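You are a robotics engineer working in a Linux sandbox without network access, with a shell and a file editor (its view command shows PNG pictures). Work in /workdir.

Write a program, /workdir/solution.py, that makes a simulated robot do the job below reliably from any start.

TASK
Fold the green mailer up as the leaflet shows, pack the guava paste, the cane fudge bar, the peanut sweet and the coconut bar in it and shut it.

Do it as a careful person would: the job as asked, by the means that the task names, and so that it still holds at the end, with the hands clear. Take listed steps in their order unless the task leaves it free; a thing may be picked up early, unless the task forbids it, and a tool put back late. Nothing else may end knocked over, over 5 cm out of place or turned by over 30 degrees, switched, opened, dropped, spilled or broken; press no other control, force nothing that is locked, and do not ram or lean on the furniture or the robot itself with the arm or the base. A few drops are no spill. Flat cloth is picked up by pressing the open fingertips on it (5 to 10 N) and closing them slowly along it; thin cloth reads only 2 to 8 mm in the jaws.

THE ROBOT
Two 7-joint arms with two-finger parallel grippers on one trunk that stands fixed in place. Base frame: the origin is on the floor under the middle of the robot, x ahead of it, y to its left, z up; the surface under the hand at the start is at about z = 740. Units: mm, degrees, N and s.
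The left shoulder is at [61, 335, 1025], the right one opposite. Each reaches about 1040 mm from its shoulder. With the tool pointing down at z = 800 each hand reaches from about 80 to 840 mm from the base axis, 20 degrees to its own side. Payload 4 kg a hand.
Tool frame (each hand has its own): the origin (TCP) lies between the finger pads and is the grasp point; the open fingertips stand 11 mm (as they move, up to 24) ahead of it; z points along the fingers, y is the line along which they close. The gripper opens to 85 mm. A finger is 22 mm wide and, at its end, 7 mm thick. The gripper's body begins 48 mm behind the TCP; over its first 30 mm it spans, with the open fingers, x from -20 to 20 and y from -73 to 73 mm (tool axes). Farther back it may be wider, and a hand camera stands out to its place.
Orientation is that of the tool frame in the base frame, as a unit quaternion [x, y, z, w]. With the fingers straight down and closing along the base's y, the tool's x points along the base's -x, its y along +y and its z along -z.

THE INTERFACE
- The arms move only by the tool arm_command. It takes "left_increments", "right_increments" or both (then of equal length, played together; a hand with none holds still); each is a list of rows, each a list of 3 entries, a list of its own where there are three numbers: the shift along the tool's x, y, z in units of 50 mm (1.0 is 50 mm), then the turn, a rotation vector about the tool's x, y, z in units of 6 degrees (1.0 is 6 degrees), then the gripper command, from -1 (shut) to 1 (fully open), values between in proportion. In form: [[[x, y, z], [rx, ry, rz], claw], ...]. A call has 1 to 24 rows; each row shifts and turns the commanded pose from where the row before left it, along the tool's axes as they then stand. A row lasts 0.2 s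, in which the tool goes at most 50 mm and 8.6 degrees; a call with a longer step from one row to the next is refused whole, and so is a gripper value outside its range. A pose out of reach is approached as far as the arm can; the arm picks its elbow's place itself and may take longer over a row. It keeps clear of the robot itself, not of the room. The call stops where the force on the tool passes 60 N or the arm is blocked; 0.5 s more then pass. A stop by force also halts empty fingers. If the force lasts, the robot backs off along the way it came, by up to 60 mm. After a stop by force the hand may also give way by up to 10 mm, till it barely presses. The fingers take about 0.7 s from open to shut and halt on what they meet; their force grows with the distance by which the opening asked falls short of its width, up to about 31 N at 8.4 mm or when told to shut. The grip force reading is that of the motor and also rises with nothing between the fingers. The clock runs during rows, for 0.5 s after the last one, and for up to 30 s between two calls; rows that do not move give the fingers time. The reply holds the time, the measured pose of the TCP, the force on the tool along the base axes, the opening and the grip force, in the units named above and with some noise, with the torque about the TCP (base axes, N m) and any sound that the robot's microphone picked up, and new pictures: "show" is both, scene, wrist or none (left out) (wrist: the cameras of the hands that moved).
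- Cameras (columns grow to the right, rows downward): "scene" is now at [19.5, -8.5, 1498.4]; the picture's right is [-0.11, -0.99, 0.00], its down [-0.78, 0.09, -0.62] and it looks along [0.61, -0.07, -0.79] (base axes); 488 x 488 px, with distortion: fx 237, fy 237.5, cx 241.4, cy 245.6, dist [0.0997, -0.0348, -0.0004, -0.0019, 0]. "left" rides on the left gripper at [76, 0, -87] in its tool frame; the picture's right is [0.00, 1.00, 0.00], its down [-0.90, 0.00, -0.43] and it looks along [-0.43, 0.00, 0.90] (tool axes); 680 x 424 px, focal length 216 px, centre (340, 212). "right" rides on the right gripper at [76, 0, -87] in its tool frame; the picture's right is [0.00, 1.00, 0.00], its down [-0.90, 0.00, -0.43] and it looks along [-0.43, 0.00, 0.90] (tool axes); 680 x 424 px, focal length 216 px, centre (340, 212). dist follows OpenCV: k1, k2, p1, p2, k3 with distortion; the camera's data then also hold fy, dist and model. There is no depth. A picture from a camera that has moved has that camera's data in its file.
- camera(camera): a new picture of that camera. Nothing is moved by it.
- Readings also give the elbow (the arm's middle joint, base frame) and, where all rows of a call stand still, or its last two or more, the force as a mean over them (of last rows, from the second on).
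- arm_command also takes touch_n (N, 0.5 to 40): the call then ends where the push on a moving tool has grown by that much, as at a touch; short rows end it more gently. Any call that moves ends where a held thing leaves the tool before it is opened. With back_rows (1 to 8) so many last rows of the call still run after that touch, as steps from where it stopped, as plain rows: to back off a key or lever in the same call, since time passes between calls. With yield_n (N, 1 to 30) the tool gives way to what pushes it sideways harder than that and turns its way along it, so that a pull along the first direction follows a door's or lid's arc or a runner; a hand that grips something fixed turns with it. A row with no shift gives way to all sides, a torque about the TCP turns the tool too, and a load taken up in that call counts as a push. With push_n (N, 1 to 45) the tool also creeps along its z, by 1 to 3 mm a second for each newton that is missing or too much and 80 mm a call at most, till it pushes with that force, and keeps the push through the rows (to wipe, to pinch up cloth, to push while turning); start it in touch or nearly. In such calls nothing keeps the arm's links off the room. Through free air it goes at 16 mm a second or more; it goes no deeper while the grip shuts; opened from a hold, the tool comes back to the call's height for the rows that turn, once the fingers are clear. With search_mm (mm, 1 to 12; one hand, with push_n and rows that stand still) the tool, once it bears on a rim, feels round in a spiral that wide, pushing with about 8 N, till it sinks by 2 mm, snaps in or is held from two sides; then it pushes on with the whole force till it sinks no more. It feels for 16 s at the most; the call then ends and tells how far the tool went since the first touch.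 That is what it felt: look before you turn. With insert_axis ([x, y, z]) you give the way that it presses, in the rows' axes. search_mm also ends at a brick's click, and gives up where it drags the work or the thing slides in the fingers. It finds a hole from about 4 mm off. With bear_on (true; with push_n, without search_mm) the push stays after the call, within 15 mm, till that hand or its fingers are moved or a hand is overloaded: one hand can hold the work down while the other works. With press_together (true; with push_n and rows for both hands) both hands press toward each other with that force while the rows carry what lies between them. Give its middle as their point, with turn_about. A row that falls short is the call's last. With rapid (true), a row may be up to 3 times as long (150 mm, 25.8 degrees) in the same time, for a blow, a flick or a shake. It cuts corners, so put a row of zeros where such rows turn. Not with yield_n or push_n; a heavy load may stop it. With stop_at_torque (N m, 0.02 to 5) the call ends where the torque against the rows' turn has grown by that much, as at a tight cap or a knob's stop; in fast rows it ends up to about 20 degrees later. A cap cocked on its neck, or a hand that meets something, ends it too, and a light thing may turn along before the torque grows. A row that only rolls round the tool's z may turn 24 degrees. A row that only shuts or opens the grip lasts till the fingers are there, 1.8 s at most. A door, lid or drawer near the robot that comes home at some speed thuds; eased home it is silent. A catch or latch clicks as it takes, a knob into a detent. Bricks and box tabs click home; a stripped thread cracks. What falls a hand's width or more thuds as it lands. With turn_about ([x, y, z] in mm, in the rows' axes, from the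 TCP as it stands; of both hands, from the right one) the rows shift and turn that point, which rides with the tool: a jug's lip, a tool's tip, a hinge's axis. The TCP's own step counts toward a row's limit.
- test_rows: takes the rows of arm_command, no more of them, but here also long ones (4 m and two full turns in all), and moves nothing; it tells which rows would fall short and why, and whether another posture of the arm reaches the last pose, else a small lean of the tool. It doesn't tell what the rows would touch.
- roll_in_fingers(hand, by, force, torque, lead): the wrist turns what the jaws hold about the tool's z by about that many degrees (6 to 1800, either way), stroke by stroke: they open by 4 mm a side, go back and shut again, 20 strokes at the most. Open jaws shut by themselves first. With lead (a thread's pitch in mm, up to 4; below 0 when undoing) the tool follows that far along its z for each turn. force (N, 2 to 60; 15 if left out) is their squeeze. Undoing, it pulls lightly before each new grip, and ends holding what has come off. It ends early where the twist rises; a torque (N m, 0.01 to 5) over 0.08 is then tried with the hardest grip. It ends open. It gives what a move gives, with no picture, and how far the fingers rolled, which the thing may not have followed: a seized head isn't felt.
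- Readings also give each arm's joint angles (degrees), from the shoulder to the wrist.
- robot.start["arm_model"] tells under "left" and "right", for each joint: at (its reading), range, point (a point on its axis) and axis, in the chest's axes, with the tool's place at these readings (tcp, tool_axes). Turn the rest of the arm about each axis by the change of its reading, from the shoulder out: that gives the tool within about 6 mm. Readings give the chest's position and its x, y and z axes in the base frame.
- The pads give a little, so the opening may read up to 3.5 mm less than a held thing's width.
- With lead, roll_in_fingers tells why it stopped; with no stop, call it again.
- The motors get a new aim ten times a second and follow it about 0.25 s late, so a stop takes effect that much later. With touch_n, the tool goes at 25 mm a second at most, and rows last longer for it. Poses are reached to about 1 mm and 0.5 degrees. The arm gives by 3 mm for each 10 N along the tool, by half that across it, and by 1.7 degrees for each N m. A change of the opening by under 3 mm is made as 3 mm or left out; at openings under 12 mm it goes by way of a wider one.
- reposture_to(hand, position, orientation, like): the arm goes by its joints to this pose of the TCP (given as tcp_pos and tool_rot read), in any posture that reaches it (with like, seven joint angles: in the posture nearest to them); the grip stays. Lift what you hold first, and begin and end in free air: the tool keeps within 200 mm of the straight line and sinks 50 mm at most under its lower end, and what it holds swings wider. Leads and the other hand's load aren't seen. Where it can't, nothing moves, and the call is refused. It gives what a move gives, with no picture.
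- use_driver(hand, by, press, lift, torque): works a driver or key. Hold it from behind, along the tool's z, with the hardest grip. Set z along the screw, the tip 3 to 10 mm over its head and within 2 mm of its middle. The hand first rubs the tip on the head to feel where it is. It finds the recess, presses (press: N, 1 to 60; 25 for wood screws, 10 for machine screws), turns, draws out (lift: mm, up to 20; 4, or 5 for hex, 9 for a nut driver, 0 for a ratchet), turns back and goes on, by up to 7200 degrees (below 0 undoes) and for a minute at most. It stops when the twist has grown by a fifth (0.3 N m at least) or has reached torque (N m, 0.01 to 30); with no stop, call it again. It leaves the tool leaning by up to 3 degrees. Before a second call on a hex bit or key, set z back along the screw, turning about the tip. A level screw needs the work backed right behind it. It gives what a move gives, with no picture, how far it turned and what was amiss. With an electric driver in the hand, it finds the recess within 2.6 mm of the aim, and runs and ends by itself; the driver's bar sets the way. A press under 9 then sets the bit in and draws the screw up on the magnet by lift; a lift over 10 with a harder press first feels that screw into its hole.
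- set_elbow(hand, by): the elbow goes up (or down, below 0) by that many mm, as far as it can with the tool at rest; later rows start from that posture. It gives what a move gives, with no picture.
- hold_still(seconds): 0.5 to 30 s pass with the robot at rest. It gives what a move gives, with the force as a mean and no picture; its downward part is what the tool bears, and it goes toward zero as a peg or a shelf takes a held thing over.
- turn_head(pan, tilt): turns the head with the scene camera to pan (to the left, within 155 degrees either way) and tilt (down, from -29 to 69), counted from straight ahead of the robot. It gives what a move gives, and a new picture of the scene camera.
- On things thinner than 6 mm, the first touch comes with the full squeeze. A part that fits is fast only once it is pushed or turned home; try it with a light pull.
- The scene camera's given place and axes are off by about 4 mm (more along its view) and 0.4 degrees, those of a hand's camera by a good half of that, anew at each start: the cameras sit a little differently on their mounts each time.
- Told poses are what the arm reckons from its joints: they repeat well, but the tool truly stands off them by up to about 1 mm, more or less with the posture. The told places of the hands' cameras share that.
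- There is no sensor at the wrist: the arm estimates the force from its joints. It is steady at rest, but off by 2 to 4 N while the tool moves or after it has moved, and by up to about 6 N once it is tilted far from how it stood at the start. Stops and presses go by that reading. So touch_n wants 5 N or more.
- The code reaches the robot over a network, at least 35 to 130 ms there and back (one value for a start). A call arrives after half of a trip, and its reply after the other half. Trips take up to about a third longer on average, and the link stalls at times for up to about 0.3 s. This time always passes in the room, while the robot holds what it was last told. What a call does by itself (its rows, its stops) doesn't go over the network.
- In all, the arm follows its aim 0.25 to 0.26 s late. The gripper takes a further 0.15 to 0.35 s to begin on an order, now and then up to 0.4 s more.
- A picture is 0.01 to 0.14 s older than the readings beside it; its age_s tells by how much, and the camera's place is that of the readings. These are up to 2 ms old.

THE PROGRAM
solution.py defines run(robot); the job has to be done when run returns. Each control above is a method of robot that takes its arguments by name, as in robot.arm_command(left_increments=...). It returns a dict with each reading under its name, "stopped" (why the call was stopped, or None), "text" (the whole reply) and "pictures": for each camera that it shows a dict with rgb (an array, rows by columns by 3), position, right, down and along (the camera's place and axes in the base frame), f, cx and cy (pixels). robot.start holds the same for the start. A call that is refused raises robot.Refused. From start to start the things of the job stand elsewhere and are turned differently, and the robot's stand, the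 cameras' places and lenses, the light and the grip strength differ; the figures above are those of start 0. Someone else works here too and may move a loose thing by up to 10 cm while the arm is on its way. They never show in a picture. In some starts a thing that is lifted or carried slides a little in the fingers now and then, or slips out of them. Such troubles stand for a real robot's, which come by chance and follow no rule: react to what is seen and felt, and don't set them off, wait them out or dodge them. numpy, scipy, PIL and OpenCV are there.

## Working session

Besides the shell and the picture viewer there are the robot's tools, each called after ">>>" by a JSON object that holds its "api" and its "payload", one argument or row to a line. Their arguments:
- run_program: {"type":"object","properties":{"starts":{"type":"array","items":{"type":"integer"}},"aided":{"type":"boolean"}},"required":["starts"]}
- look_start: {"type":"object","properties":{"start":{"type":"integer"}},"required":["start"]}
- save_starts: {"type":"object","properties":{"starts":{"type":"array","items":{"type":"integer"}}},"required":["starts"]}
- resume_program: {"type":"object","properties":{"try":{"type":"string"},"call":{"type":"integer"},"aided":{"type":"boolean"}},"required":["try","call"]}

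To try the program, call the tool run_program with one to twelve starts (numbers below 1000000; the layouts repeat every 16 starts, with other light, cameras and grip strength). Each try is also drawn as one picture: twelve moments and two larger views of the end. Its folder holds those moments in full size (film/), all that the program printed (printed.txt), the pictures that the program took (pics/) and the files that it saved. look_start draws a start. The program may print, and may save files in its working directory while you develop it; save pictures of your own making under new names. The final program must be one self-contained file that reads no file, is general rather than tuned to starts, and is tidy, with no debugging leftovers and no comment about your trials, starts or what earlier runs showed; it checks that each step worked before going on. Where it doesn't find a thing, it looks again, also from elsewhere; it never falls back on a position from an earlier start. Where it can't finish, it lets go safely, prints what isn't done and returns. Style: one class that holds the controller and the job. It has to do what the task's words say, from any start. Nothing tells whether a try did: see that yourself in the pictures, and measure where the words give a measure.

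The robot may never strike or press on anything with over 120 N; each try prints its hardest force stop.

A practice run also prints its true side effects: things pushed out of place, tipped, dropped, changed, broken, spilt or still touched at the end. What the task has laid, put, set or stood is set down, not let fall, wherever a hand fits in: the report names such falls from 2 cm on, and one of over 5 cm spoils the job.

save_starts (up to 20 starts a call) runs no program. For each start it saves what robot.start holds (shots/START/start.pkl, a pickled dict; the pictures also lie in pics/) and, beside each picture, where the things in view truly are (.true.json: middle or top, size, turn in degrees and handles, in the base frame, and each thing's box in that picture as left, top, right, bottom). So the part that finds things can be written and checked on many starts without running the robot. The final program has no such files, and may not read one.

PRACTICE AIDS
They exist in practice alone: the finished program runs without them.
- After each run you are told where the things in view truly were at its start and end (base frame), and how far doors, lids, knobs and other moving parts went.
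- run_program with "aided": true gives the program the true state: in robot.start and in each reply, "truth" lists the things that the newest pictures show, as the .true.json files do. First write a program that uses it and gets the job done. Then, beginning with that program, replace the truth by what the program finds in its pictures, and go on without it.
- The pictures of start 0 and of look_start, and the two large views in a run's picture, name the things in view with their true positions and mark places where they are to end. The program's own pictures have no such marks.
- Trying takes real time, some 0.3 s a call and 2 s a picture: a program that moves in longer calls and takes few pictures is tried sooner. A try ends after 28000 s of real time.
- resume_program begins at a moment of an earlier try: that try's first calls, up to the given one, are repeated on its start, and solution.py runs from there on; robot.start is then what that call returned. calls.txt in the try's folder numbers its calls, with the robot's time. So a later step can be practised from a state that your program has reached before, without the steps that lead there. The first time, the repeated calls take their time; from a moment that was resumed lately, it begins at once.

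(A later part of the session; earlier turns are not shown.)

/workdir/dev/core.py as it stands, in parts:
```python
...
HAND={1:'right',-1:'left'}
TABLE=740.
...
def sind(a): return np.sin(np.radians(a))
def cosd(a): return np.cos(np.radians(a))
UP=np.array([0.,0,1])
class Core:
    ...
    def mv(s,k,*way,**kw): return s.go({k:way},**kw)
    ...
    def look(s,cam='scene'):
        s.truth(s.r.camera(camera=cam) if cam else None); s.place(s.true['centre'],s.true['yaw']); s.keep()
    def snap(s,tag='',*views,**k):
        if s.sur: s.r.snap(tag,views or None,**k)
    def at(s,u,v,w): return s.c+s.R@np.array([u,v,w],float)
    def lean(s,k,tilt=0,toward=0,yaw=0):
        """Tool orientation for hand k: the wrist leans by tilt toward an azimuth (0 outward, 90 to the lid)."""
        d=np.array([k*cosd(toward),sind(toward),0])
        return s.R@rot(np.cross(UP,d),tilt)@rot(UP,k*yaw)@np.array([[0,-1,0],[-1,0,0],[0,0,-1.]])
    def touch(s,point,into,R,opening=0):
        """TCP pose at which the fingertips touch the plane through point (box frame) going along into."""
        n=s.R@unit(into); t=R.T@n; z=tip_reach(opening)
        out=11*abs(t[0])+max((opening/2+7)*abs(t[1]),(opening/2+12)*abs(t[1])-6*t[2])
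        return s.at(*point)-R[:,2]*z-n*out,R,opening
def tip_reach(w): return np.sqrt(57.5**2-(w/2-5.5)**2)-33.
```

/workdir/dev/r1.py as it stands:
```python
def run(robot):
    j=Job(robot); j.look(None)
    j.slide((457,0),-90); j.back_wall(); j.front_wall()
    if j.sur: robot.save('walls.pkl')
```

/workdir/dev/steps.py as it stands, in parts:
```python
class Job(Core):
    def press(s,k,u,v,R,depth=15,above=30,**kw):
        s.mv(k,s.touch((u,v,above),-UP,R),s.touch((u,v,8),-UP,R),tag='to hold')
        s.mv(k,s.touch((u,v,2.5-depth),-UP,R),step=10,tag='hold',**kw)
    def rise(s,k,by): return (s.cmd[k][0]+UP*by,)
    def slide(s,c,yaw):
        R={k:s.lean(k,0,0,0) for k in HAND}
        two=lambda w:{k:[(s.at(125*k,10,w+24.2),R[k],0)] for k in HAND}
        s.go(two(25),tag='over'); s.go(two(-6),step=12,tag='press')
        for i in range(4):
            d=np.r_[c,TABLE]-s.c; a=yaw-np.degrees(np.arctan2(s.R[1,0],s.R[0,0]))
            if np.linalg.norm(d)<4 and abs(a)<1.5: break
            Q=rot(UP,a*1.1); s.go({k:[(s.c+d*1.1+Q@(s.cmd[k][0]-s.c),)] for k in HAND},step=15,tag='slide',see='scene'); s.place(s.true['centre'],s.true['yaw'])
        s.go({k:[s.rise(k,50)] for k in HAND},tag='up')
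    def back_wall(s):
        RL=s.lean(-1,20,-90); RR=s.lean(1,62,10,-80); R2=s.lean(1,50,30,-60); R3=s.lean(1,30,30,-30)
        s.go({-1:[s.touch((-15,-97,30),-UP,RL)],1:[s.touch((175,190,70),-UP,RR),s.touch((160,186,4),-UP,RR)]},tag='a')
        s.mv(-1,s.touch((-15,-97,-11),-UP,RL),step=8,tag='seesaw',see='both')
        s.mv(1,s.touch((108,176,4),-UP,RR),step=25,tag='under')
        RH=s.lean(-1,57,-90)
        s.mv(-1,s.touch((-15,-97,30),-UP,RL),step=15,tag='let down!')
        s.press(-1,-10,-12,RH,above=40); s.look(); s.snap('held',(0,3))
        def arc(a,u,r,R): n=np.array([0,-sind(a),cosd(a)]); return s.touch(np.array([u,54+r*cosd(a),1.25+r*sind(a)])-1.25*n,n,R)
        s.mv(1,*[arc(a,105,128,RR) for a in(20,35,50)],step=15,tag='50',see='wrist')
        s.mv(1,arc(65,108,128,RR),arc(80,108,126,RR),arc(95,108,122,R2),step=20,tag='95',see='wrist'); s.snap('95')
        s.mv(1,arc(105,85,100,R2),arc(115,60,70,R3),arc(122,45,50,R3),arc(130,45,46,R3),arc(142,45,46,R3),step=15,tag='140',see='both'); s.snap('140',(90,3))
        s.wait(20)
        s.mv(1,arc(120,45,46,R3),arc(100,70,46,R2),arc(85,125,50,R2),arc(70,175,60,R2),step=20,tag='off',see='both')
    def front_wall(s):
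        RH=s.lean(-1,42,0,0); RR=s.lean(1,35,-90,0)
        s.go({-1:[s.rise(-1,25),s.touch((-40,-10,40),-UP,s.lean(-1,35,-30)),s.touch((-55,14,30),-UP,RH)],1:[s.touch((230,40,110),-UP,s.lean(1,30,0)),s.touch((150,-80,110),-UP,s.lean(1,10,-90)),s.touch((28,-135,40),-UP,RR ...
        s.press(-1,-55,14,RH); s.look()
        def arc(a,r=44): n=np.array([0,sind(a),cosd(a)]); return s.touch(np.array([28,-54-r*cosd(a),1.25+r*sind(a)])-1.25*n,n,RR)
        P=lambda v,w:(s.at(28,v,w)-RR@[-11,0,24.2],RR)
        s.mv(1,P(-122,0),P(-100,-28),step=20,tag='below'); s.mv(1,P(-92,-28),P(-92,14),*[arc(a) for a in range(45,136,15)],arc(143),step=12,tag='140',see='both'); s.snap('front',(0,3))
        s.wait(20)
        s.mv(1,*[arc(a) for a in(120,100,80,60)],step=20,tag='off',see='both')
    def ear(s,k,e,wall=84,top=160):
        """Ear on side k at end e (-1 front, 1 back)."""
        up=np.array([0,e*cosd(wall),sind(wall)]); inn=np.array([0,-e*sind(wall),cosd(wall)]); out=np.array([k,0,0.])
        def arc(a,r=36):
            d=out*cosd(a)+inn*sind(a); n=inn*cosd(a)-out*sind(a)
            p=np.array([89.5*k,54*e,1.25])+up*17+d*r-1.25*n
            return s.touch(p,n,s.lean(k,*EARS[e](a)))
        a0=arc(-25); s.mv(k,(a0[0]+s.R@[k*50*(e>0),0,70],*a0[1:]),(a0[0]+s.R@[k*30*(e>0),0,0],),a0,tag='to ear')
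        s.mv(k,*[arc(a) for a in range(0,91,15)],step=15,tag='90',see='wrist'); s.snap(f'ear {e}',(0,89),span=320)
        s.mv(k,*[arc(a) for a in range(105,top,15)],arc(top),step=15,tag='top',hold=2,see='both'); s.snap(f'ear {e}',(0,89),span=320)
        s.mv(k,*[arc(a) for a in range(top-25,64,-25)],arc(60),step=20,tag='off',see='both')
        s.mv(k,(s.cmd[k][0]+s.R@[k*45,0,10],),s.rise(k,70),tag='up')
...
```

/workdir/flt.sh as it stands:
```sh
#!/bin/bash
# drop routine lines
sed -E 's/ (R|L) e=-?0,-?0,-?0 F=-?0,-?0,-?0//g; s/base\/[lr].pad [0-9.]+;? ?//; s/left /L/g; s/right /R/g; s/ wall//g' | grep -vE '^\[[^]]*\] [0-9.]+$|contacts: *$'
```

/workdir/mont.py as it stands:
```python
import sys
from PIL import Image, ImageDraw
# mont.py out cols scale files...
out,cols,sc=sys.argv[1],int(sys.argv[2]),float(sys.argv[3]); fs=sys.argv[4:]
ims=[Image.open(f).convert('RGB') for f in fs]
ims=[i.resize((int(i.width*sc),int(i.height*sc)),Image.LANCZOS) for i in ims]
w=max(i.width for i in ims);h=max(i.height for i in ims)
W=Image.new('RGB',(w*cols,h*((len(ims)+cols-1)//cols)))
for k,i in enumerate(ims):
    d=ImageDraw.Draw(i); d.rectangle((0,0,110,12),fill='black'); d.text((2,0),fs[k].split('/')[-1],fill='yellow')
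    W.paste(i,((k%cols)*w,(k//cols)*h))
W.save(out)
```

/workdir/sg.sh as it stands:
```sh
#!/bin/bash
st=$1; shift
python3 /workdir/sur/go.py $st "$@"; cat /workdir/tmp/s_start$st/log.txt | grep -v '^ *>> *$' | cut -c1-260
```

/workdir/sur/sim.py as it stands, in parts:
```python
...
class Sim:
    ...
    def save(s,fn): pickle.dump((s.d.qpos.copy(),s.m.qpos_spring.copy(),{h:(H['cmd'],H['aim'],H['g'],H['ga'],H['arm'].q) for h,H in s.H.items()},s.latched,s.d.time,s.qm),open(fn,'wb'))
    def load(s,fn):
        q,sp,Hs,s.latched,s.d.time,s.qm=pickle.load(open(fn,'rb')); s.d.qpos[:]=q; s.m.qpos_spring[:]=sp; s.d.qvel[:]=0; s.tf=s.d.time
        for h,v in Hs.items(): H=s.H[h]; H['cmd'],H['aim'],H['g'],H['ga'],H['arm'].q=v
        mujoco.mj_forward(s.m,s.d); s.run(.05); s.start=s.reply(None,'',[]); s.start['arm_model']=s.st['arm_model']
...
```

View /workdir/tmp/f.png

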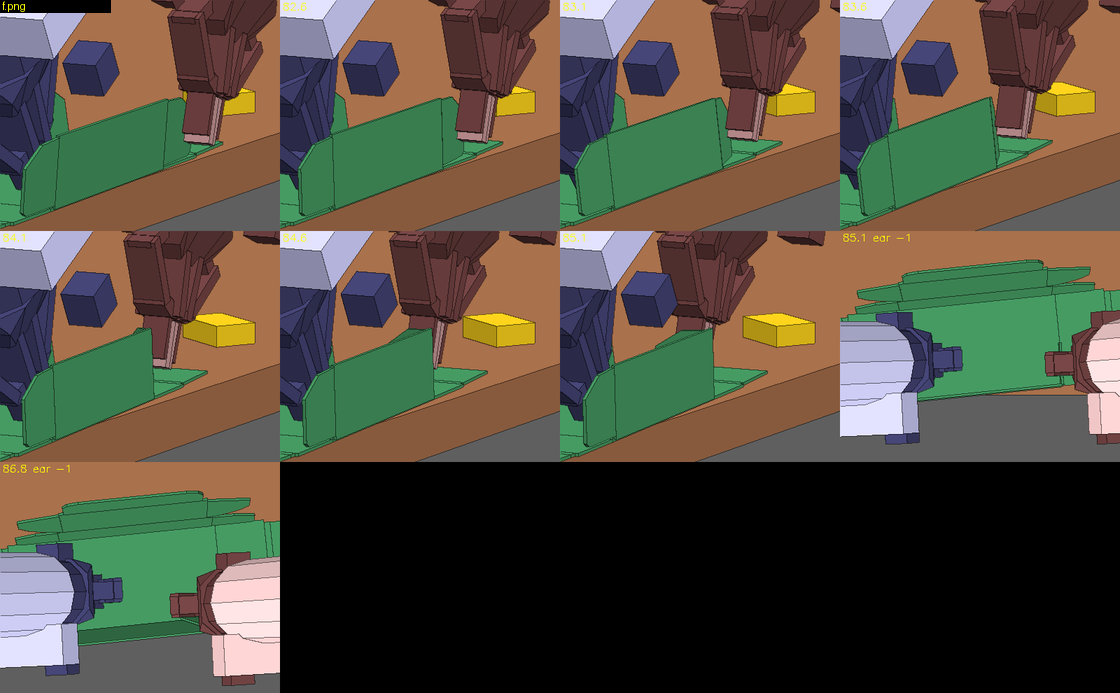

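```bash
cd /workdir; python3 - <<'EOF'
s=open('dev/steps.py').read()
s=s[:s.index("    def ear(")]
s=s.replace("def slide(s,c,yaw):","def slide(s,c,yaw,u=125):").replace("s.at(125*k,10,","s.at(u*k,10,").replace("depth=15","depth=18")
s=s.replace("arc(142,45","arc(145,45").replace("arc(143)","arc(147)").replace("s.lean(-1,42,0,0)","s.lean(-1,40,-5,0)").replace("(-55,14,30)","(-50,17,30)").replace("-1,-55,14,RH","-1,-50,17,RH")
s+='''    def ear(s,k,e,wall=84,top=155):
        """Ear on side k at end e (-1 front, 1 back)."""
        up=np.array([0,e*cosd(wall),sind(wall)]); inn=np.array([0,-e*sind(wall),cosd(wall)]); out=np.array([k,0,0.])
        R=s.lean(k,50,0,-90) if e>0 else s.lean(k,20,0,0)
        def arc(a):
            d=out*cosd(a)+inn*sind(a); n=inn*cosd(a)-out*sind(a)
            r=np.interp(a,[0,90,150],[36,39,38]) ; h=np.interp(a,[0,60,100],[13 if e>0 else 6,24,22])
            return s.touch(np.array([89.5*k,54*e,1.25])+up*h+d*r-1.25*n,n,R)
        a0=arc(-20); s.mv(k,(a0[0]+s.R@[k*60*(e>0),0,70],*a0[1:]),(a0[0]+s.R@[k*40*(e>0),0,0],),a0,tag='to ear')
        s.mv(k,*[arc(a) for a in range(0,91,15)],step=15,tag='90',see='wrist')
        s.mv(k,*[arc(a) for a in range(105,top,15)],arc(top),step=15,tag='top',hold=3,see='both'); s.snap(f'ear {e}',(0,89),span=320)
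        s.mv(k,*[arc(a) for a in range(top-25,64,-25)],arc(60),step=20,tag='off',see='both')
        s.mv(k,(s.cmd[k][0]+s.R@[k*45,0,10],),s.rise(k,60),tag='up')
    def hold(s,k,u=30,v=-5):
        s.mv(k,s.rise(k,max(0,TABLE+(40 if abs((s.R.T@(s.cmd[k][0]-s.c))[0])<80 else 110)-s.cmd[k][0][2])),tag='up')
        R=s.lean(k,28,-10,0); s.press(k,u*k,v,R,above=70); s.look()
    def clear(s,k):
        s.mv(k,(s.cmd[k][0]-s.cmd[k][1][:,2]*110,),s.touch((200*k,-10,130),-UP,s.lean(k,15)),tag='clear')
    def side(s,k):
        R0=s.lean(k,40); R1=s.lean(k,25); R2=s.lean(k,0)
        P=lambda u,w:(s.at(u*k,-42,w)-R0[:,2]*24.2,R0,0)
        s.mv(k,P(245,70),P(235,10),P(205,-28),step=30,tag='below')
        def arc(a,v,R,w=0,r=102): n=np.array([-k*sind(a),0,cosd(a)]); return s.touch(np.array([k*(93+r*cosd(a)),v,1.25+r*sind(a)])-1.25*n,n,R,w)
        s.mv(k,P(200,-28),P(200,15),arc(20,-35,R0),arc(35,-25,R0),arc(50,-15,R0),arc(62,-8,R1),step=15,tag='62',see='wrist'); s.snap('side',(0,3))
        W=44
        s.mv(k,(None,None,W),hold=3,tag='open',see='wrist')
        s.mv(k,arc(80,-8,s.lean(k,12),W),arc(91,-8,s.lean(k,12),W),step=12,tag='91',see='wrist'); s.snap('side',(0,3))
        def over(a,r): n=np.array([-k*cosd(a),0,-sind(a)]); return s.touch(np.array([k*(93-r*sind(a)),-8,58.75+r*cosd(a)])-1.25*n,n,s.lean(k,np.interp(a,[0,60],[12,0])),W)
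        s.mv(k,*[over(a,46) for a in (15,30,45)],step=12,tag='o45',see='wrist'); s.snap('side',(0,3))
        T=lambda h,w:(s.at(k*(96-w/2),-8,h+tip_reach(w)),R2,w)
        s.mv(k,T(85,W),T(62,W),step=10,tag='flat',see='wrist'); s.snap('side',(0,3))
        s.mv(k,T(34,W),step=8,tag='down',see='wrist'); s.snap('side',(0,3))
        s.mv(k,T(26,34),T(18,24),T(12,15),step=5,tag='close',hold=2,see='wrist'); s.snap('side',(0,3))
        s.mv(k,(s.at(k*89.5,-8,12+24.2),R2,0),hold=4,tag='squeeze',see='both'); s.snap('side',(0,3))
        s.mv(k,(None,None,25),hold=3,tag='release',see='both')
        s.mv(k,s.rise(k,80),tag='up',see='both'); s.snap('side',(0,3))
'''
open('dev/steps.py','w').write(s)
EOF
cat > dev/r2.py <<'EOF'
def setup(r): r.load('walls.pkl')
def run(robot):
    j=Job(robot); j.cmd={k:robot.H[HAND[k]]['cmd'] for k in HAND}; j.grip={1:0,-1:0}; j.look(None)
    j.mv(1,j.rise(1,70),tag='up'); j.hold(-1); j.mv(1,j.touch((220,0,110),-UP,j.lean(1,30,0,-45)),tag='round')
    j.ear(1,1); j.ear(1,-1); j.clear(-1); j.hold(1); j.ear(-1,1); j.ear(-1,-1)
    robot.save('ears.pkl')
EOF
cat > dev/r3.py <<'EOF'
def setup(r): r.load('ears.pkl')
def run(robot):
    j=Job(robot); j.cmd={k:robot.H[HAND[k]]['cmd'] for k in HAND}; j.grip={1:0,-1:0}; j.look(None)
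    j.clear(1); j.slide((431,0),-90,165); j.hold(-1); j.side(1)
    robot.save('side1.pkl')
EOF
./sg.sh 10 dev/core.py dev/steps.py dev/r1.py | tail -n 22 | ./flt.sh | grep -E "=";  ./sg.sh 10 dev/core.py dev/steps.py dev/r2.py | ./flt.sh; cp tmp/f.png tmp/f1.png;  ./sg.sh 10 dev/core.py dev/steps.py dev/r3.py | ./flt.sh; python3 mont.py tmp/f.png 1 0.7 tmp/f.png
```

```text
[hold] 50.0 L e=-1,0,14 F=-4,0,23
      = [451.8, 1.0, 741.2] -90.6 bac=81
[140] 55.6 R e=-0,-2,1 F=-0,-5,2
      = [454.2, 0.1, 741.2] -89.4 fro=142 bac=81 Rfroear=-2 Lfroear=-2
      = [455.7, 0.1, 741.2] -89.0 fro=86 bac=81
real 7
      = [455.7, 0.1, 741.2] -89.0 fro=86 bac=81
    >> contacts: base/l.back 7.1; 
    >> near: l.plug/Llid wing -0
    >> contacts: base/l.back 1.7; 
    >> near: l.plug/Llid wing 1
[hold] 80.2 L e=-2,0,15 F=-4,0,25
      = [455.7, -0.1, 741.2] -89.0 fro=86 bac=83
[90] 86.3 R e=1,0,-0 F=2,1,-0
    >> contacts: r.back/Rback ear 4.5; Rback ear/Router 4.1; r.pad/Rback ear 4.4; base/Rback ear 0.7
    >> near: l.plug/lid 0; l.plug/Llid wing -0
      = [455.2, -0.5, 741.2] -89.2 fro=86 bac=92 Rbacear=90
[top] 88.2 R e=2,-0,-2 F=5,-0,-3
    >> contacts: base/Rback ear 3.9; r.pad/Rback ear 4.5; r.back/Rback ear 2.2; r.coupler/Rlid wing 7.4
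    >> near: r.acoupler/Rlid wing -0; r.afollower/Rlid wing 3; r.palm/Rlid wing 0
      = [459.1, 2.4, 741.2] -86.2 tilt 0.1 fro=86 bac=87 Rbacear=141 Rlidwin=1
    >> contacts: r.coupler/Rlid wing 3.8; r.back/Rback ear 1.5; r.pad/Rback ear 1.0
      = [459.0, 2.3, 741.2] -86.1 fro=86 bac=83 Rbacear=74
[90] 95.6 R e=7,-3,3 F=17,-8,4
    >> contacts: r.back/Rfront ear 6.4; r.pad/Rfront ear 17.9; Rfront ear/Router 17.7
    >> near: r.alink/Rfront ear 1; r.acoupler/Rfront ear 5; r.afollower/Rfront ear 4; r.blink/Rfront ear 4; l.blink/front 3
      = [465.6, 9.3, 743.2] -80.2 tilt 1.3 fro=111 bac=83 Rfroear=20 Rbacear=73 Rout=-5 Rtop=4 Lout=2
[top] 97.5 R e=0,-0,0 F=0,-1,0
    >> contacts: Rfront ear/Router 18.1; r.back/Rfront ear 1.0; r.pad/Rfront ear 20.0; Lfront ear/Louter 1.1; front/l.link 5.7; base/l.back 9.0; base/l.follower 9.7; front/r.pad 2.4; front/r
    >> near: l.alink/front 5; l.bcoupler/front -0; l.blink/front 0; l.bfollower/front 0; l.acoupler/table 3; l.acoupler/base 0; l.afollower/table 2; l.afollower/base -0
      = [470.6, 24.7, 741.2] -73.4 fro=95 bac=83 Rfroear=6 Rbacear=73
    >> contacts: base/l.follower 4.3; base/l.back 5.7; front/r.back 1.1; front/r.pad 7.2; front/l.coupler 3.1; r.pad/Rfront ear 1.8; r.back/Rfront ear 1.1
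    >> near: l.acoupler/table 3; l.acoupler/base 1; l.afollower/table 2; l.afollower/base -0; l.bcoupler/front -0; l.blink/front 1; l.bfollower/front 0
      = [471.3, 24.5, 741.2] -72.8 fro=86 bac=83 Rfroear=6 Rbacear=73
    >> contacts: base/l.follower 3.5; base/l.back 5.4; 
    >> near: l.acoupler/table 0; l.acoupler/base 0; l.afollower/table 0; l.afollower/base -0
    >> contacts: base/l.back 0.8
    >> WARN Lj5 limit
[to hold] 103.0 R e=0,-1,17 F=1,-2,29 a=2
    >> contacts: front/r.follower 38.1
    >> near: r.bcoupler/front -0; r.bcoupler/Rfront ear 2; r.blink/front 2; r.bfollower/front -1; r.bfollower/Rfront ear 1
[hold] 103.8 R e=1,-2,40 F=-0,-0,2 a=3
    >> contacts: front/r.follower 68.3; front/r.coupler 1.1
    >> near: r.bcoupler/front -0; r.bcoupler/Rfront ear 2; r.blink/front 0; r.bfollower/front -1; r.bfollower/Rfront ear 1
      = [471.4, 24.7, 741.2] -72.6 fro=83 bac=83 Rfroear=6 Rbacear=73
    >> contacts: front/r.follower 1.9
    >> near: r.bcoupler/front 0; r.bcoupler/Rfront ear 0; r.blink/front 2; r.bfollower/front -0; r.bfollower/Rfront ear 1
[90] 109.2 L e=-0,0,1 F=-1,1,2
    >> contacts: front/r.follower 4.1; l.back/Lback ear 1.0; back/l.back 2.9; l.follower/Lback ear 3.6; Rback ear/Router 2.7
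    >> near: r.bcoupler/front 1; r.bcoupler/Rfront ear 0; r.blink/front 0; r.bfollower/front -0; r.bfollower/Rfront ear 1; l.afollower/Lback ear -0; l.acoupler/Lback ear 2; l.alink/Llid wing 5
      = [444.5, 21.9, 741.2] -59.4 fro=90 bac=92 Rfroear=6 Rbacear=73 Lbacear=6
    >> contacts: front/r.follower 4.2; back/l.back 2.2; Rback ear/Router 2.5; l.follower/Lback ear 7.6; l.coupler/Lback ear 0.7
    >> near: l.acoupler/Llid wing -0; l.acoupler/Lback ear -0; l.alink/Llid wing 5; l.afollower/Llid wing 0; l.afollower/Lback ear -0; r.bcoupler/front 1; r.blink/front 2; r.bfollower/front -0; l.palm/Llid wing 0
      = [443.4, -6.9, 741.2] -60.3 fro=86 bac=86 Rfroear=6 Rbacear=73
    >> contacts: l.follower/Lback ear 0.5
    >> near: l.acoupler/Lback ear 2; l.afollower/Lback ear 0
      = [442.4, -7.1, 741.2] -59.6 fro=86 bac=83 Rfroear=6 Rbacear=73
    >> contacts: l.pad/Llid wing 0.3
    >> near: l.blink/Llid wing 2; l.bfollower/Llid wing 1; l.bcoupler/Llid wing -0; l.bdriver/lid 2; l.bdriver/Llid wing 2; l.bcoupler/lid 2
    >> near: l.bdriver/Llid wing 3; l.bcoupler/Llid wing 1; l.cam/Llid wing 0
      = [412.3, -18.0, 741.2] -33.9 fro=86 bac=83 Rfroear=6 Rbacear=73
    >> contacts: l.cam/Llid wing 0.6
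    >> near: l.cam/Llid wing -0
      = [425.1, -41.9, 741.2] -31.0 fro=86 bac=89 Rfroear=6 Rbacear=73
      = [425.1, -41.9, 741.2] -31.0 fro=86 bac=83 Rfroear=6 Rbacear=73
real 5
      = [425.1, -41.9, 741.2] -31.0 fro=86 bac=83 Rfroear=6 Rbacear=73
    >> WARN Rj7 limit; RUNREACHED 23mm 6deg
    >> contacts: l.coupler/Llid wing 0.7; Rback ear/Router 0.7; l.coupler/lid 0.7; l.palm/Llid wing 1.2
    >> WARN Rj7 limit; RUNREACHED 10mm 2deg
    >> near: l.bcoupler/Llid wing -0; l.bdriver/Llid wing 3; l.palm/Llid wing 0; l.bdriver/lid 0; l.bcoupler/lid 0
[press] 127.6 R e=0,0,6 F=0,0,10
    >> contacts: l.palm/Llid wing 0.4; r.coupler/Rfront ear 0.6; r.pad/table 37.6
    >> near: l.palm/lid 0; l.palm/Llid wing -0; l.wrist/tuck flap 2; l.vis/tuck flap 3; l.bdriver/lid 0; l.bcoupler/lid 0; r.acoupler/Rfront ear -0; r.afollower/Rfront ear 3; l.wrist/lid 5; l.vis/lid 5
[slide] 130.7 R e=3,0,6 F=8,-0,10 L e=-1,-2,6 F=-2,-6,10
    >> contacts: r.pad/table 47.9; r.coupler/Rfront ear 1.3; l.wrist/tuck flap 0.5; r.follower/Rfront ear 21.9; l.vis/lid 24.9; r.back/Rinner 1.3; l.wrist/lid 23.6; r.pad/Rinner 7.9; l.palm/lid 14.3; l.palm/Llid wing 29.7; r.p
    >> near: l.palm/lid -0; l.palm/Llid wing -1; l.body/Llid wing -0; l.wrist/lid -0; l.wrist/tuck flap -0; l.cam/Llid wing 2; l.vis/lid -0; l.vis/tuck flap -0; l.vis/Llid wing 0; l.bcoupler/lid 5; r.acoupler/Rfront ear 0; r.afollower/righ
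      = [405.6, 2.5, 748.3] -59.7 tilt 4.2 fro=66 bac=71 lid=-7 Rfroear=-2 Rbacear=73 Rout=4 Llidwin=43
[slide] 132.8 R e=0,-1,1 F=1,-3,2 L e=-2,-0,6 F=-6,0,10
    >> contacts: l.pad/table 42.0; r.pad/table 38.7; r.follower/Rfront ear 3.0; r.back/Rfront ear 3.8; l.vis/tuck flap 6.4; l.body/Llid wing 6.2; r.pad/Router 4.6; l.palm/lid 1.4; l.palm/Llid wing 5.6; l.coupler/Lback ear 2.8; r
    >> near: l.palm/lid -0; l.palm/Llid wing -0; l.body/lid 5; l.body/Llid wing -0; l.wrist/lid 3; l.wrist/tuck flap 4; l.cam/Llid wing 5; l.vis/lid 0; l.vis/tuck flap -0; l.vis/Llid wing 0; r.acoupler/Rfront ear 1; r.afollower/Rfront
      = [449.5, -3.6, 746.3] -99.4 tilt 3.1 fro=71 bac=71 lid=-8 Rfroear=-7 Rbacear=73 Rout=3 Lbacear=11 Llidwin=57
[slide] 133.9 R e=1,0,1 F=2,0,2 L e=0,3,6 F=0,7,10
    >> contacts: l.pad/table 35.0; r.link/Rfront ear 2.1; l.vis/tuck flap 1.9; l.body/Llid wing 1.8; l.coupler/Lback ear 1.9; r.back/Router 3.1; r.follower/Rfront ear 2.4; r.back/Rwall top 2.3; l.follower/Lback ear 1.1; l.v
    >> near: l.palm/Llid wing 4; l.body/Llid wing -0; l.vis/lid 0; l.vis/tuck flap -0; l.acoupler/Lback ear -0; l.afollower/Lback ear -0; r.alink/Rfront ear -0; r.afollower/Rfront ear -0; l.alink/Lback ear 1
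      = [440.9, -4.0, 744.1] -93.1 tilt 1.7 fro=74 bac=78 lid=-6 Rfroear=-7 Rbacear=73 Rout=2 Lbacear=8 Llidwin=50
[slide] 134.6 R e=1,0,1 F=2,0,2 L e=0,3,6 F=1,7,10
    >> contacts: l.pad/table 29.9; r.link/Rfront ear 1.6; r.follower/Rfront ear 2.2; l.vis/lid 1.9; l.vis/tuck flap 0.6; l.body/Llid wing 1.1; l.follower/Lback ear 0.9; l.link/Lback ear 0.9
    >> near: l.palm/Llid wing 4; l.body/Llid wing -0; l.vis/lid -0; l.vis/tuck flap -0; l.acoupler/Lback ear 0; l.alink/Lback ear -0; l.afollower/Lback ear -0; r.alink/Rfront ear -0; r.afollower/Rfront ear -0
      = [431.2, 0.4, 743.7] -90.0 tilt 1.5 fro=74 bac=81 lid=-7 Rfroear=-7 Rbacear=73 Rout=2 Lbacear=7 Llidwin=47
[up] 135.3 R e=1,-0,-0 F=1,-1,-0 L e=-1,0,0 F=-1,1,0
    >> contacts: r.link/Rfront ear 1.5; r.follower/Rfront ear 1.6; l.vis/lid 0.5; l.vis/tuck flap 0.8; l.body/Llid wing 0.8; l.link/Lback ear 0.9; r.back/Rwall top 1.5; l.follower/Lback ear 1.2
    >> near: l.palm/Llid wing 3; l.body/Llid wing -0; l.vis/lid 0; l.vis/tuck flap -0; l.acoupler/Lback ear 2; l.alink/Lback ear -0; l.afollower/Lback ear -0; r.alink/Rfront ear -0; r.afollower/Rfront ear -0
    >> contacts: r.link/Rfront ear 1.5; r.follower/Rfront ear 1.2; l.vis/tuck flap 0.7; l.body/Llid wing 0.7; l.follower/Lback ear 1.0; r.back/Rwall top 1.5; r.pad/Rwall top 1.1
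    >> contacts: l.link/Llid wing 3.1; l.palm/tuck flap 0.9; r.pad/Rfront ear 1.8; Rback ear/Router 1.7; l.link/lid 0.6; r.palm/Rlid wing 0.4; r.plug/Rlid wing 0.9; back/l.pad 5.0; l.palm/lid 1.2; l.cam/Llid wing 0.3
    >> near: l.alink/Llid wing -0; l.blink/Llid wing -0; l.palm/tuck flap -0; l.acoupler/Llid wing 5; l.afollower/Llid wing 5; l.bcoupler/lid 5; l.bcoupler/Llid wing 6; l.blink/lid -0; l.bfollower/lid 0; l.bfollower/Llid wing 5; l.palm/
[hold] 139.2 L e=-2,0,13 F=-5,1,22
    >> contacts: l.palm/lid 0.4; l.cam/Llid wing 0.3; l.pad/table 24.2
    >> near: l.palm/lid -0; l.palm/Llid wing 0; l.cam/Llid wing -0; l.alink/back 2; l.alink/Lback ear 2; l.blink/back 1; l.blink/lid 5; r.palm/Rlid wing 1; r.plug/lid 4; r.plug/Rlid wing -0; l.blink/Lback ear 5
      = [373.4, -43.6, 727.0] -80.9 tilt 23.2 fro=85 bac=81 lid=-4 Rfroear=2 Rbacear=73 Llidwin=32
    >> contacts: l.pad/table 21.8; l.palm/lid 0.5; r.plug/Rlid wing 0.4; floor/Rinner 8.4; Rfront ear/Router 14.1; floor/Louter 0.5; floor/Linner 0.4; Lback ear/Louter 0.4; base/floor 1.0
    >> near: l.palm/lid 0; l.palm/Llid wing 0; l.cam/Llid wing -0; l.alink/back 4; l.alink/Lback ear 4; l.blink/back 2; r.plug/Rlid wing 0
    >> contacts: l.pad/table 21.5
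      = [325.9, 99.3, 1.2] -109.2 fro=86 bac=83 lid=-4 Rfroear=2 Rbacear=73 Llidwin=33
[open] 145.7 w=43.1
    >> contacts: l.pad/table 21.4
      = [325.9, 99.3, 1.2] -109.2 fro=86 bac=83 lid=-4 Rfroear=2 Rbacear=73 Llidwin=33
[91] 146.8 w=43.1
    >> contacts: l.pad/table 21.4
      = [325.9, 99.3, 1.2] -109.2 fro=86 bac=83 lid=-4 Rfroear=2 Rbacear=73 Llidwin=33
[o45] 148.3 w=43.1
    >> contacts: l.pad/table 21.4
      = [325.9, 99.3, 1.2] -109.2 fro=86 bac=83 lid=-4 Rfroear=2 Rbacear=73 Llidwin=33
[flat] 149.8 w=43.1
    >> contacts: l.pad/table 21.4
      = [325.9, 99.3, 1.2] -109.2 fro=86 bac=83 lid=-4 Rfroear=2 Rbacear=73 Llidwin=33
[down] 150.9 w=43.1
    >> contacts: l.pad/table 21.4
      = [325.9, 99.3, 1.2] -109.2 fro=86 bac=83 lid=-4 Rfroear=2 Rbacear=73 Llidwin=33
[close] 152.8 w=13.6
    >> contacts: l.pad/table 21.4
      = [325.9, 99.3, 1.2] -109.2 fro=86 bac=83 lid=-4 Rfroear=2 Rbacear=73 Llidwin=33
    >> contacts: l.pad/table 21.4
      = [325.9, 99.3, 1.2] -109.2 fro=86 bac=83 lid=-4 Rfroear=2 Rbacear=73 Llidwin=33
[release] 155.2 w=23.7
    >> contacts: l.pad/table 21.4
      = [325.9, 99.3, 1.2] -109.2 fro=86 bac=83 lid=-4 Rfroear=2 Rbacear=73 Llidwin=33
[up] 155.9 w=23.7
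    >> contacts: l.pad/table 21.4
      = [325.9, 99.3, 1.2] -109.2 fro=86 bac=83 lid=-4 Rfroear=2 Rbacear=73 Llidwin=33
```

View /workdir/tmp/f.png

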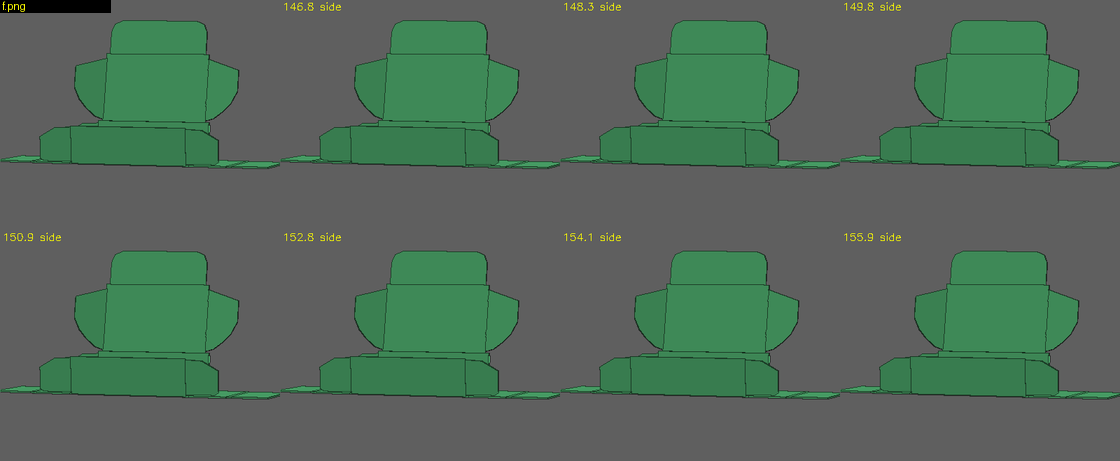

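```bash
cd /workdir; ls; ls dev sur runs; cat dev/core.py
```

```text
dev
flt.sh
lg.sh
mk.sh
mont.py
pics
runs
sg.sh
shots
solution.py
start0
sur
tmp
dev:
core.py
e1.py
e2.py
e3.py
e4.py
e5.py
e6.py
e7.py
e8.py
lib.py
r1.py
r2.py
r3.py
steps.py
vis.py

runs:
002_start1
003_start10
004_start10
005_start10
005_start9
006_start10
006_start26
006_start42
006_start58
007_start10
007_start26
008_start10
008_start26
008_start42
008_start58
009_start10
010_start10
011_start10

sur:
go.py
kin.py
sim.py
import numpy as np, cv2, time, json, pickle, os, builtins
from scipy.spatial.transform import Rotation as Rot
HAND={1:'right',-1:'left'}
TABLE=740.
START=int(os.getcwd().split('start')[-1].split('_')[0]) if 'start' in os.getcwd() else 0
def log(*a):
    with open('log.txt','a') as f: builtins.print(*a,file=f)
def unit(v):
    v=np.asarray(v,float); return v/np.linalg.norm(v)
def rot(axis,deg): return Rot.from_rotvec(unit(axis)*np.radians(deg)).as_matrix()
def sind(a): return np.sin(np.radians(a))
def cosd(a): return np.cos(np.radians(a))
UP=np.array([0.,0,1])
class Core:
    def __init__(s,robot):
        s.r=robot; s.last=robot.start; s.sur=type(robot).__name__=='Sim'
        s.grip={k:s.width(k) for k in HAND}; s.cmd={k:s.pose(k) for k in HAND}; s.ang={}; s.c=np.zeros(3); s.R=np.eye(3); s.states=[]; s.T0=time.time()
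    def keep(s):
        s.states.append((s.last['time_s'],dict(s.cmd),dict(s.grip),s.c,s.R,dict(s.ang))); pickle.dump(s.states,open('state.pkl','wb'))
    def resume(s,d):
        S=pickle.load(open(f'/workdir/{d}/state.pkl','rb')); t=s.last['time_s']; i=max(range(len(S)),key=lambda i:(-round(abs(S[i][0]-t),1),i)); s.states=S[:i+1]
        _,s.cmd,s.grip,s.c,s.R,s.ang=S[i]; log('resumed',t,S[i][0],[np.round(s.pose(k)[0]-s.cmd[k][0],1).tolist() for k in HAND])
    def width(s,k): return min(85.,float(s.last[HAND[k]+'_gripper_width']))
    def pose(s,k): return np.array(s.last[HAND[k]+'_tcp_pos'],float),Rot.from_quat(s.last[HAND[k]+'_tool_rot']).as_matrix()
    def rows(s,k,way,step,turn):
        p,R=s.cmd[k]; g=s.grip[k]; out=[]
        for w in way:
            q,Q,G=(*w,None,None)[:3]
            q=p if q is None else np.asarray(q,float); Q=R if Q is None else Q; g=g if G is None else G
            rv=Rot.from_matrix(R.T@Q).as_rotvec(degrees=True)
            roll=np.hypot(*rv[:2])<1e-6
            n=max(1,int(np.ceil(max(np.linalg.norm(q-p)/step,np.linalg.norm(rv)/(turn*2.8 if roll else turn))-1e-6)))
            if roll: rv[:2]=0
            for i in range(n):
                Ri=R@Rot.from_rotvec(rv*i/n,degrees=True).as_matrix()
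                out.append([(Ri.T@(q-p)/n/50).tolist(),(rv/n/6).tolist(),float(np.clip(g/42.5-1,-1,1))])
            p,R=q,Q
        s.grip[k]=g; s.cmd[k]=(p,R)
        return out
    def go(s,ways,step=45,turn=8,hold=0,tag='',see=None,**kw):
        R={k:s.rows(k,w,step,turn) for k,w in ways.items()}
        m=max(map(len,R.values()))+hold
        for v in R.values(): v+=[[[0,0,0],[0,0,0],v[-1][2]]]*(m-len(v))
        for i in range(0,m,24):
            a={HAND[k]+'_increments':v[i:i+24] for k,v in R.items()}
            if see and i+24>=m: a['show']=see
            s.last=s.r.arm_command(**a,**kw)
            if i+24<m: s.notes()
            if s.last['stopped']: break
        s.report(tag,R)
        if s.last['stopped'] or 'short by' in s.last['text']:
            for k in R: s.cmd[k]=s.pose(k)
        if see or (s.sur and tag.endswith('!')): s.truth()
        s.keep()
        return s.last
    def mv(s,k,*way,**kw): return s.go({k:way},**kw)
    def wait(s,t): s.last=s.r.hold_still(seconds=t); s.keep()
    def notes(s):
        for l in s.last['text'].split('\n'):
            if l and not l.startswith(('left_','right_','time_s','chest','head','left joints','right joints')): log('    >>',l)
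    def report(s,tag,ks):
        L=s.last; o=[]; f=lambda v:','.join(f'{x:.0f}' for x in v)
        for k in ks:
            h=HAND[k]; p,R=s.pose(k); e=s.R.T@(p-s.cmd[k][0]); a=np.linalg.norm(Rot.from_matrix(R@s.cmd[k][1].T).as_rotvec(degrees=True))
            o.append(f"{h[0].upper()} e={f(e)} F={f(s.R.T@L[h+'_force'])}"+(f' a={a:.0f}' if a>1.5 else '')+(f" w={L[h+'_gripper_width']}" if s.grip[k] or L[h+'_gripper_width']>1 else ''))
        log(f"[{tag}] {L['time_s']}",*o); s.notes()
        with open('joints.txt','a') as f_: builtins.print(json.dumps([tag]+[[L[h+'_tcp_pos'],L[h+'_tool_rot'],L[h+'_joint angles']] for h in('left','right')]),file=f_)
    def truth(s,L=None):
        o=[]; s.true=None
        for t in (L or s.last).get('truth') or []:
            if t['name']=='green mailer': s.true=t; o.append(f"{t['centre']} {t['yaw']}"+(f" tilt {t['tilt']}" if t['tilt'] else ''))
            elif 'now' in t:
                n=''.join(w[0].upper() if w in('left','right') else w[:3] for w in t['name'][13:].split() if w!='wall'); s.ang[n]=t['now']
                if abs(t['now'])>.6: o.append(f"{n}={t['now']:.0f}")
        log('      =',' '.join(o))
    def place(s,c,yaw): s.c=np.array([c[0],c[1],TABLE]); s.R=rot(UP,yaw)
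    def look(s,cam='scene'):
        s.truth(s.r.camera(camera=cam) if cam else None); s.place(s.true['centre'],s.true['yaw']); s.keep()
    def snap(s,tag='',*views,**k):
        if s.sur: s.r.snap(tag,views or None,**k)
    def at(s,u,v,w): return s.c+s.R@np.array([u,v,w],float)
    def lean(s,k,tilt=0,toward=0,yaw=0):
        """Tool orientation for hand k: the wrist leans by tilt toward an azimuth (0 outward, 90 to the lid)."""
        d=np.array([k*cosd(toward),sind(toward),0])
        return s.R@rot(np.cross(UP,d),tilt)@rot(UP,k*yaw)@np.array([[0,-1,0],[-1,0,0],[0,0,-1.]])
    def touch(s,point,into,R,opening=0):
        """TCP pose at which the fingertips touch the plane through point (box frame) going along into."""
        n=s.R@unit(into); t=R.T@n; z=tip_reach(opening)
        out=11*abs(t[0])+max((opening/2+7)*abs(t[1]),(opening/2+12)*abs(t[1])-6*t[2])
        return s.at(*point)-R[:,2]*z-n*out,R,opening
def tip_reach(w): return np.sqrt(57.5**2-(w/2-5.5)**2)-33.
```

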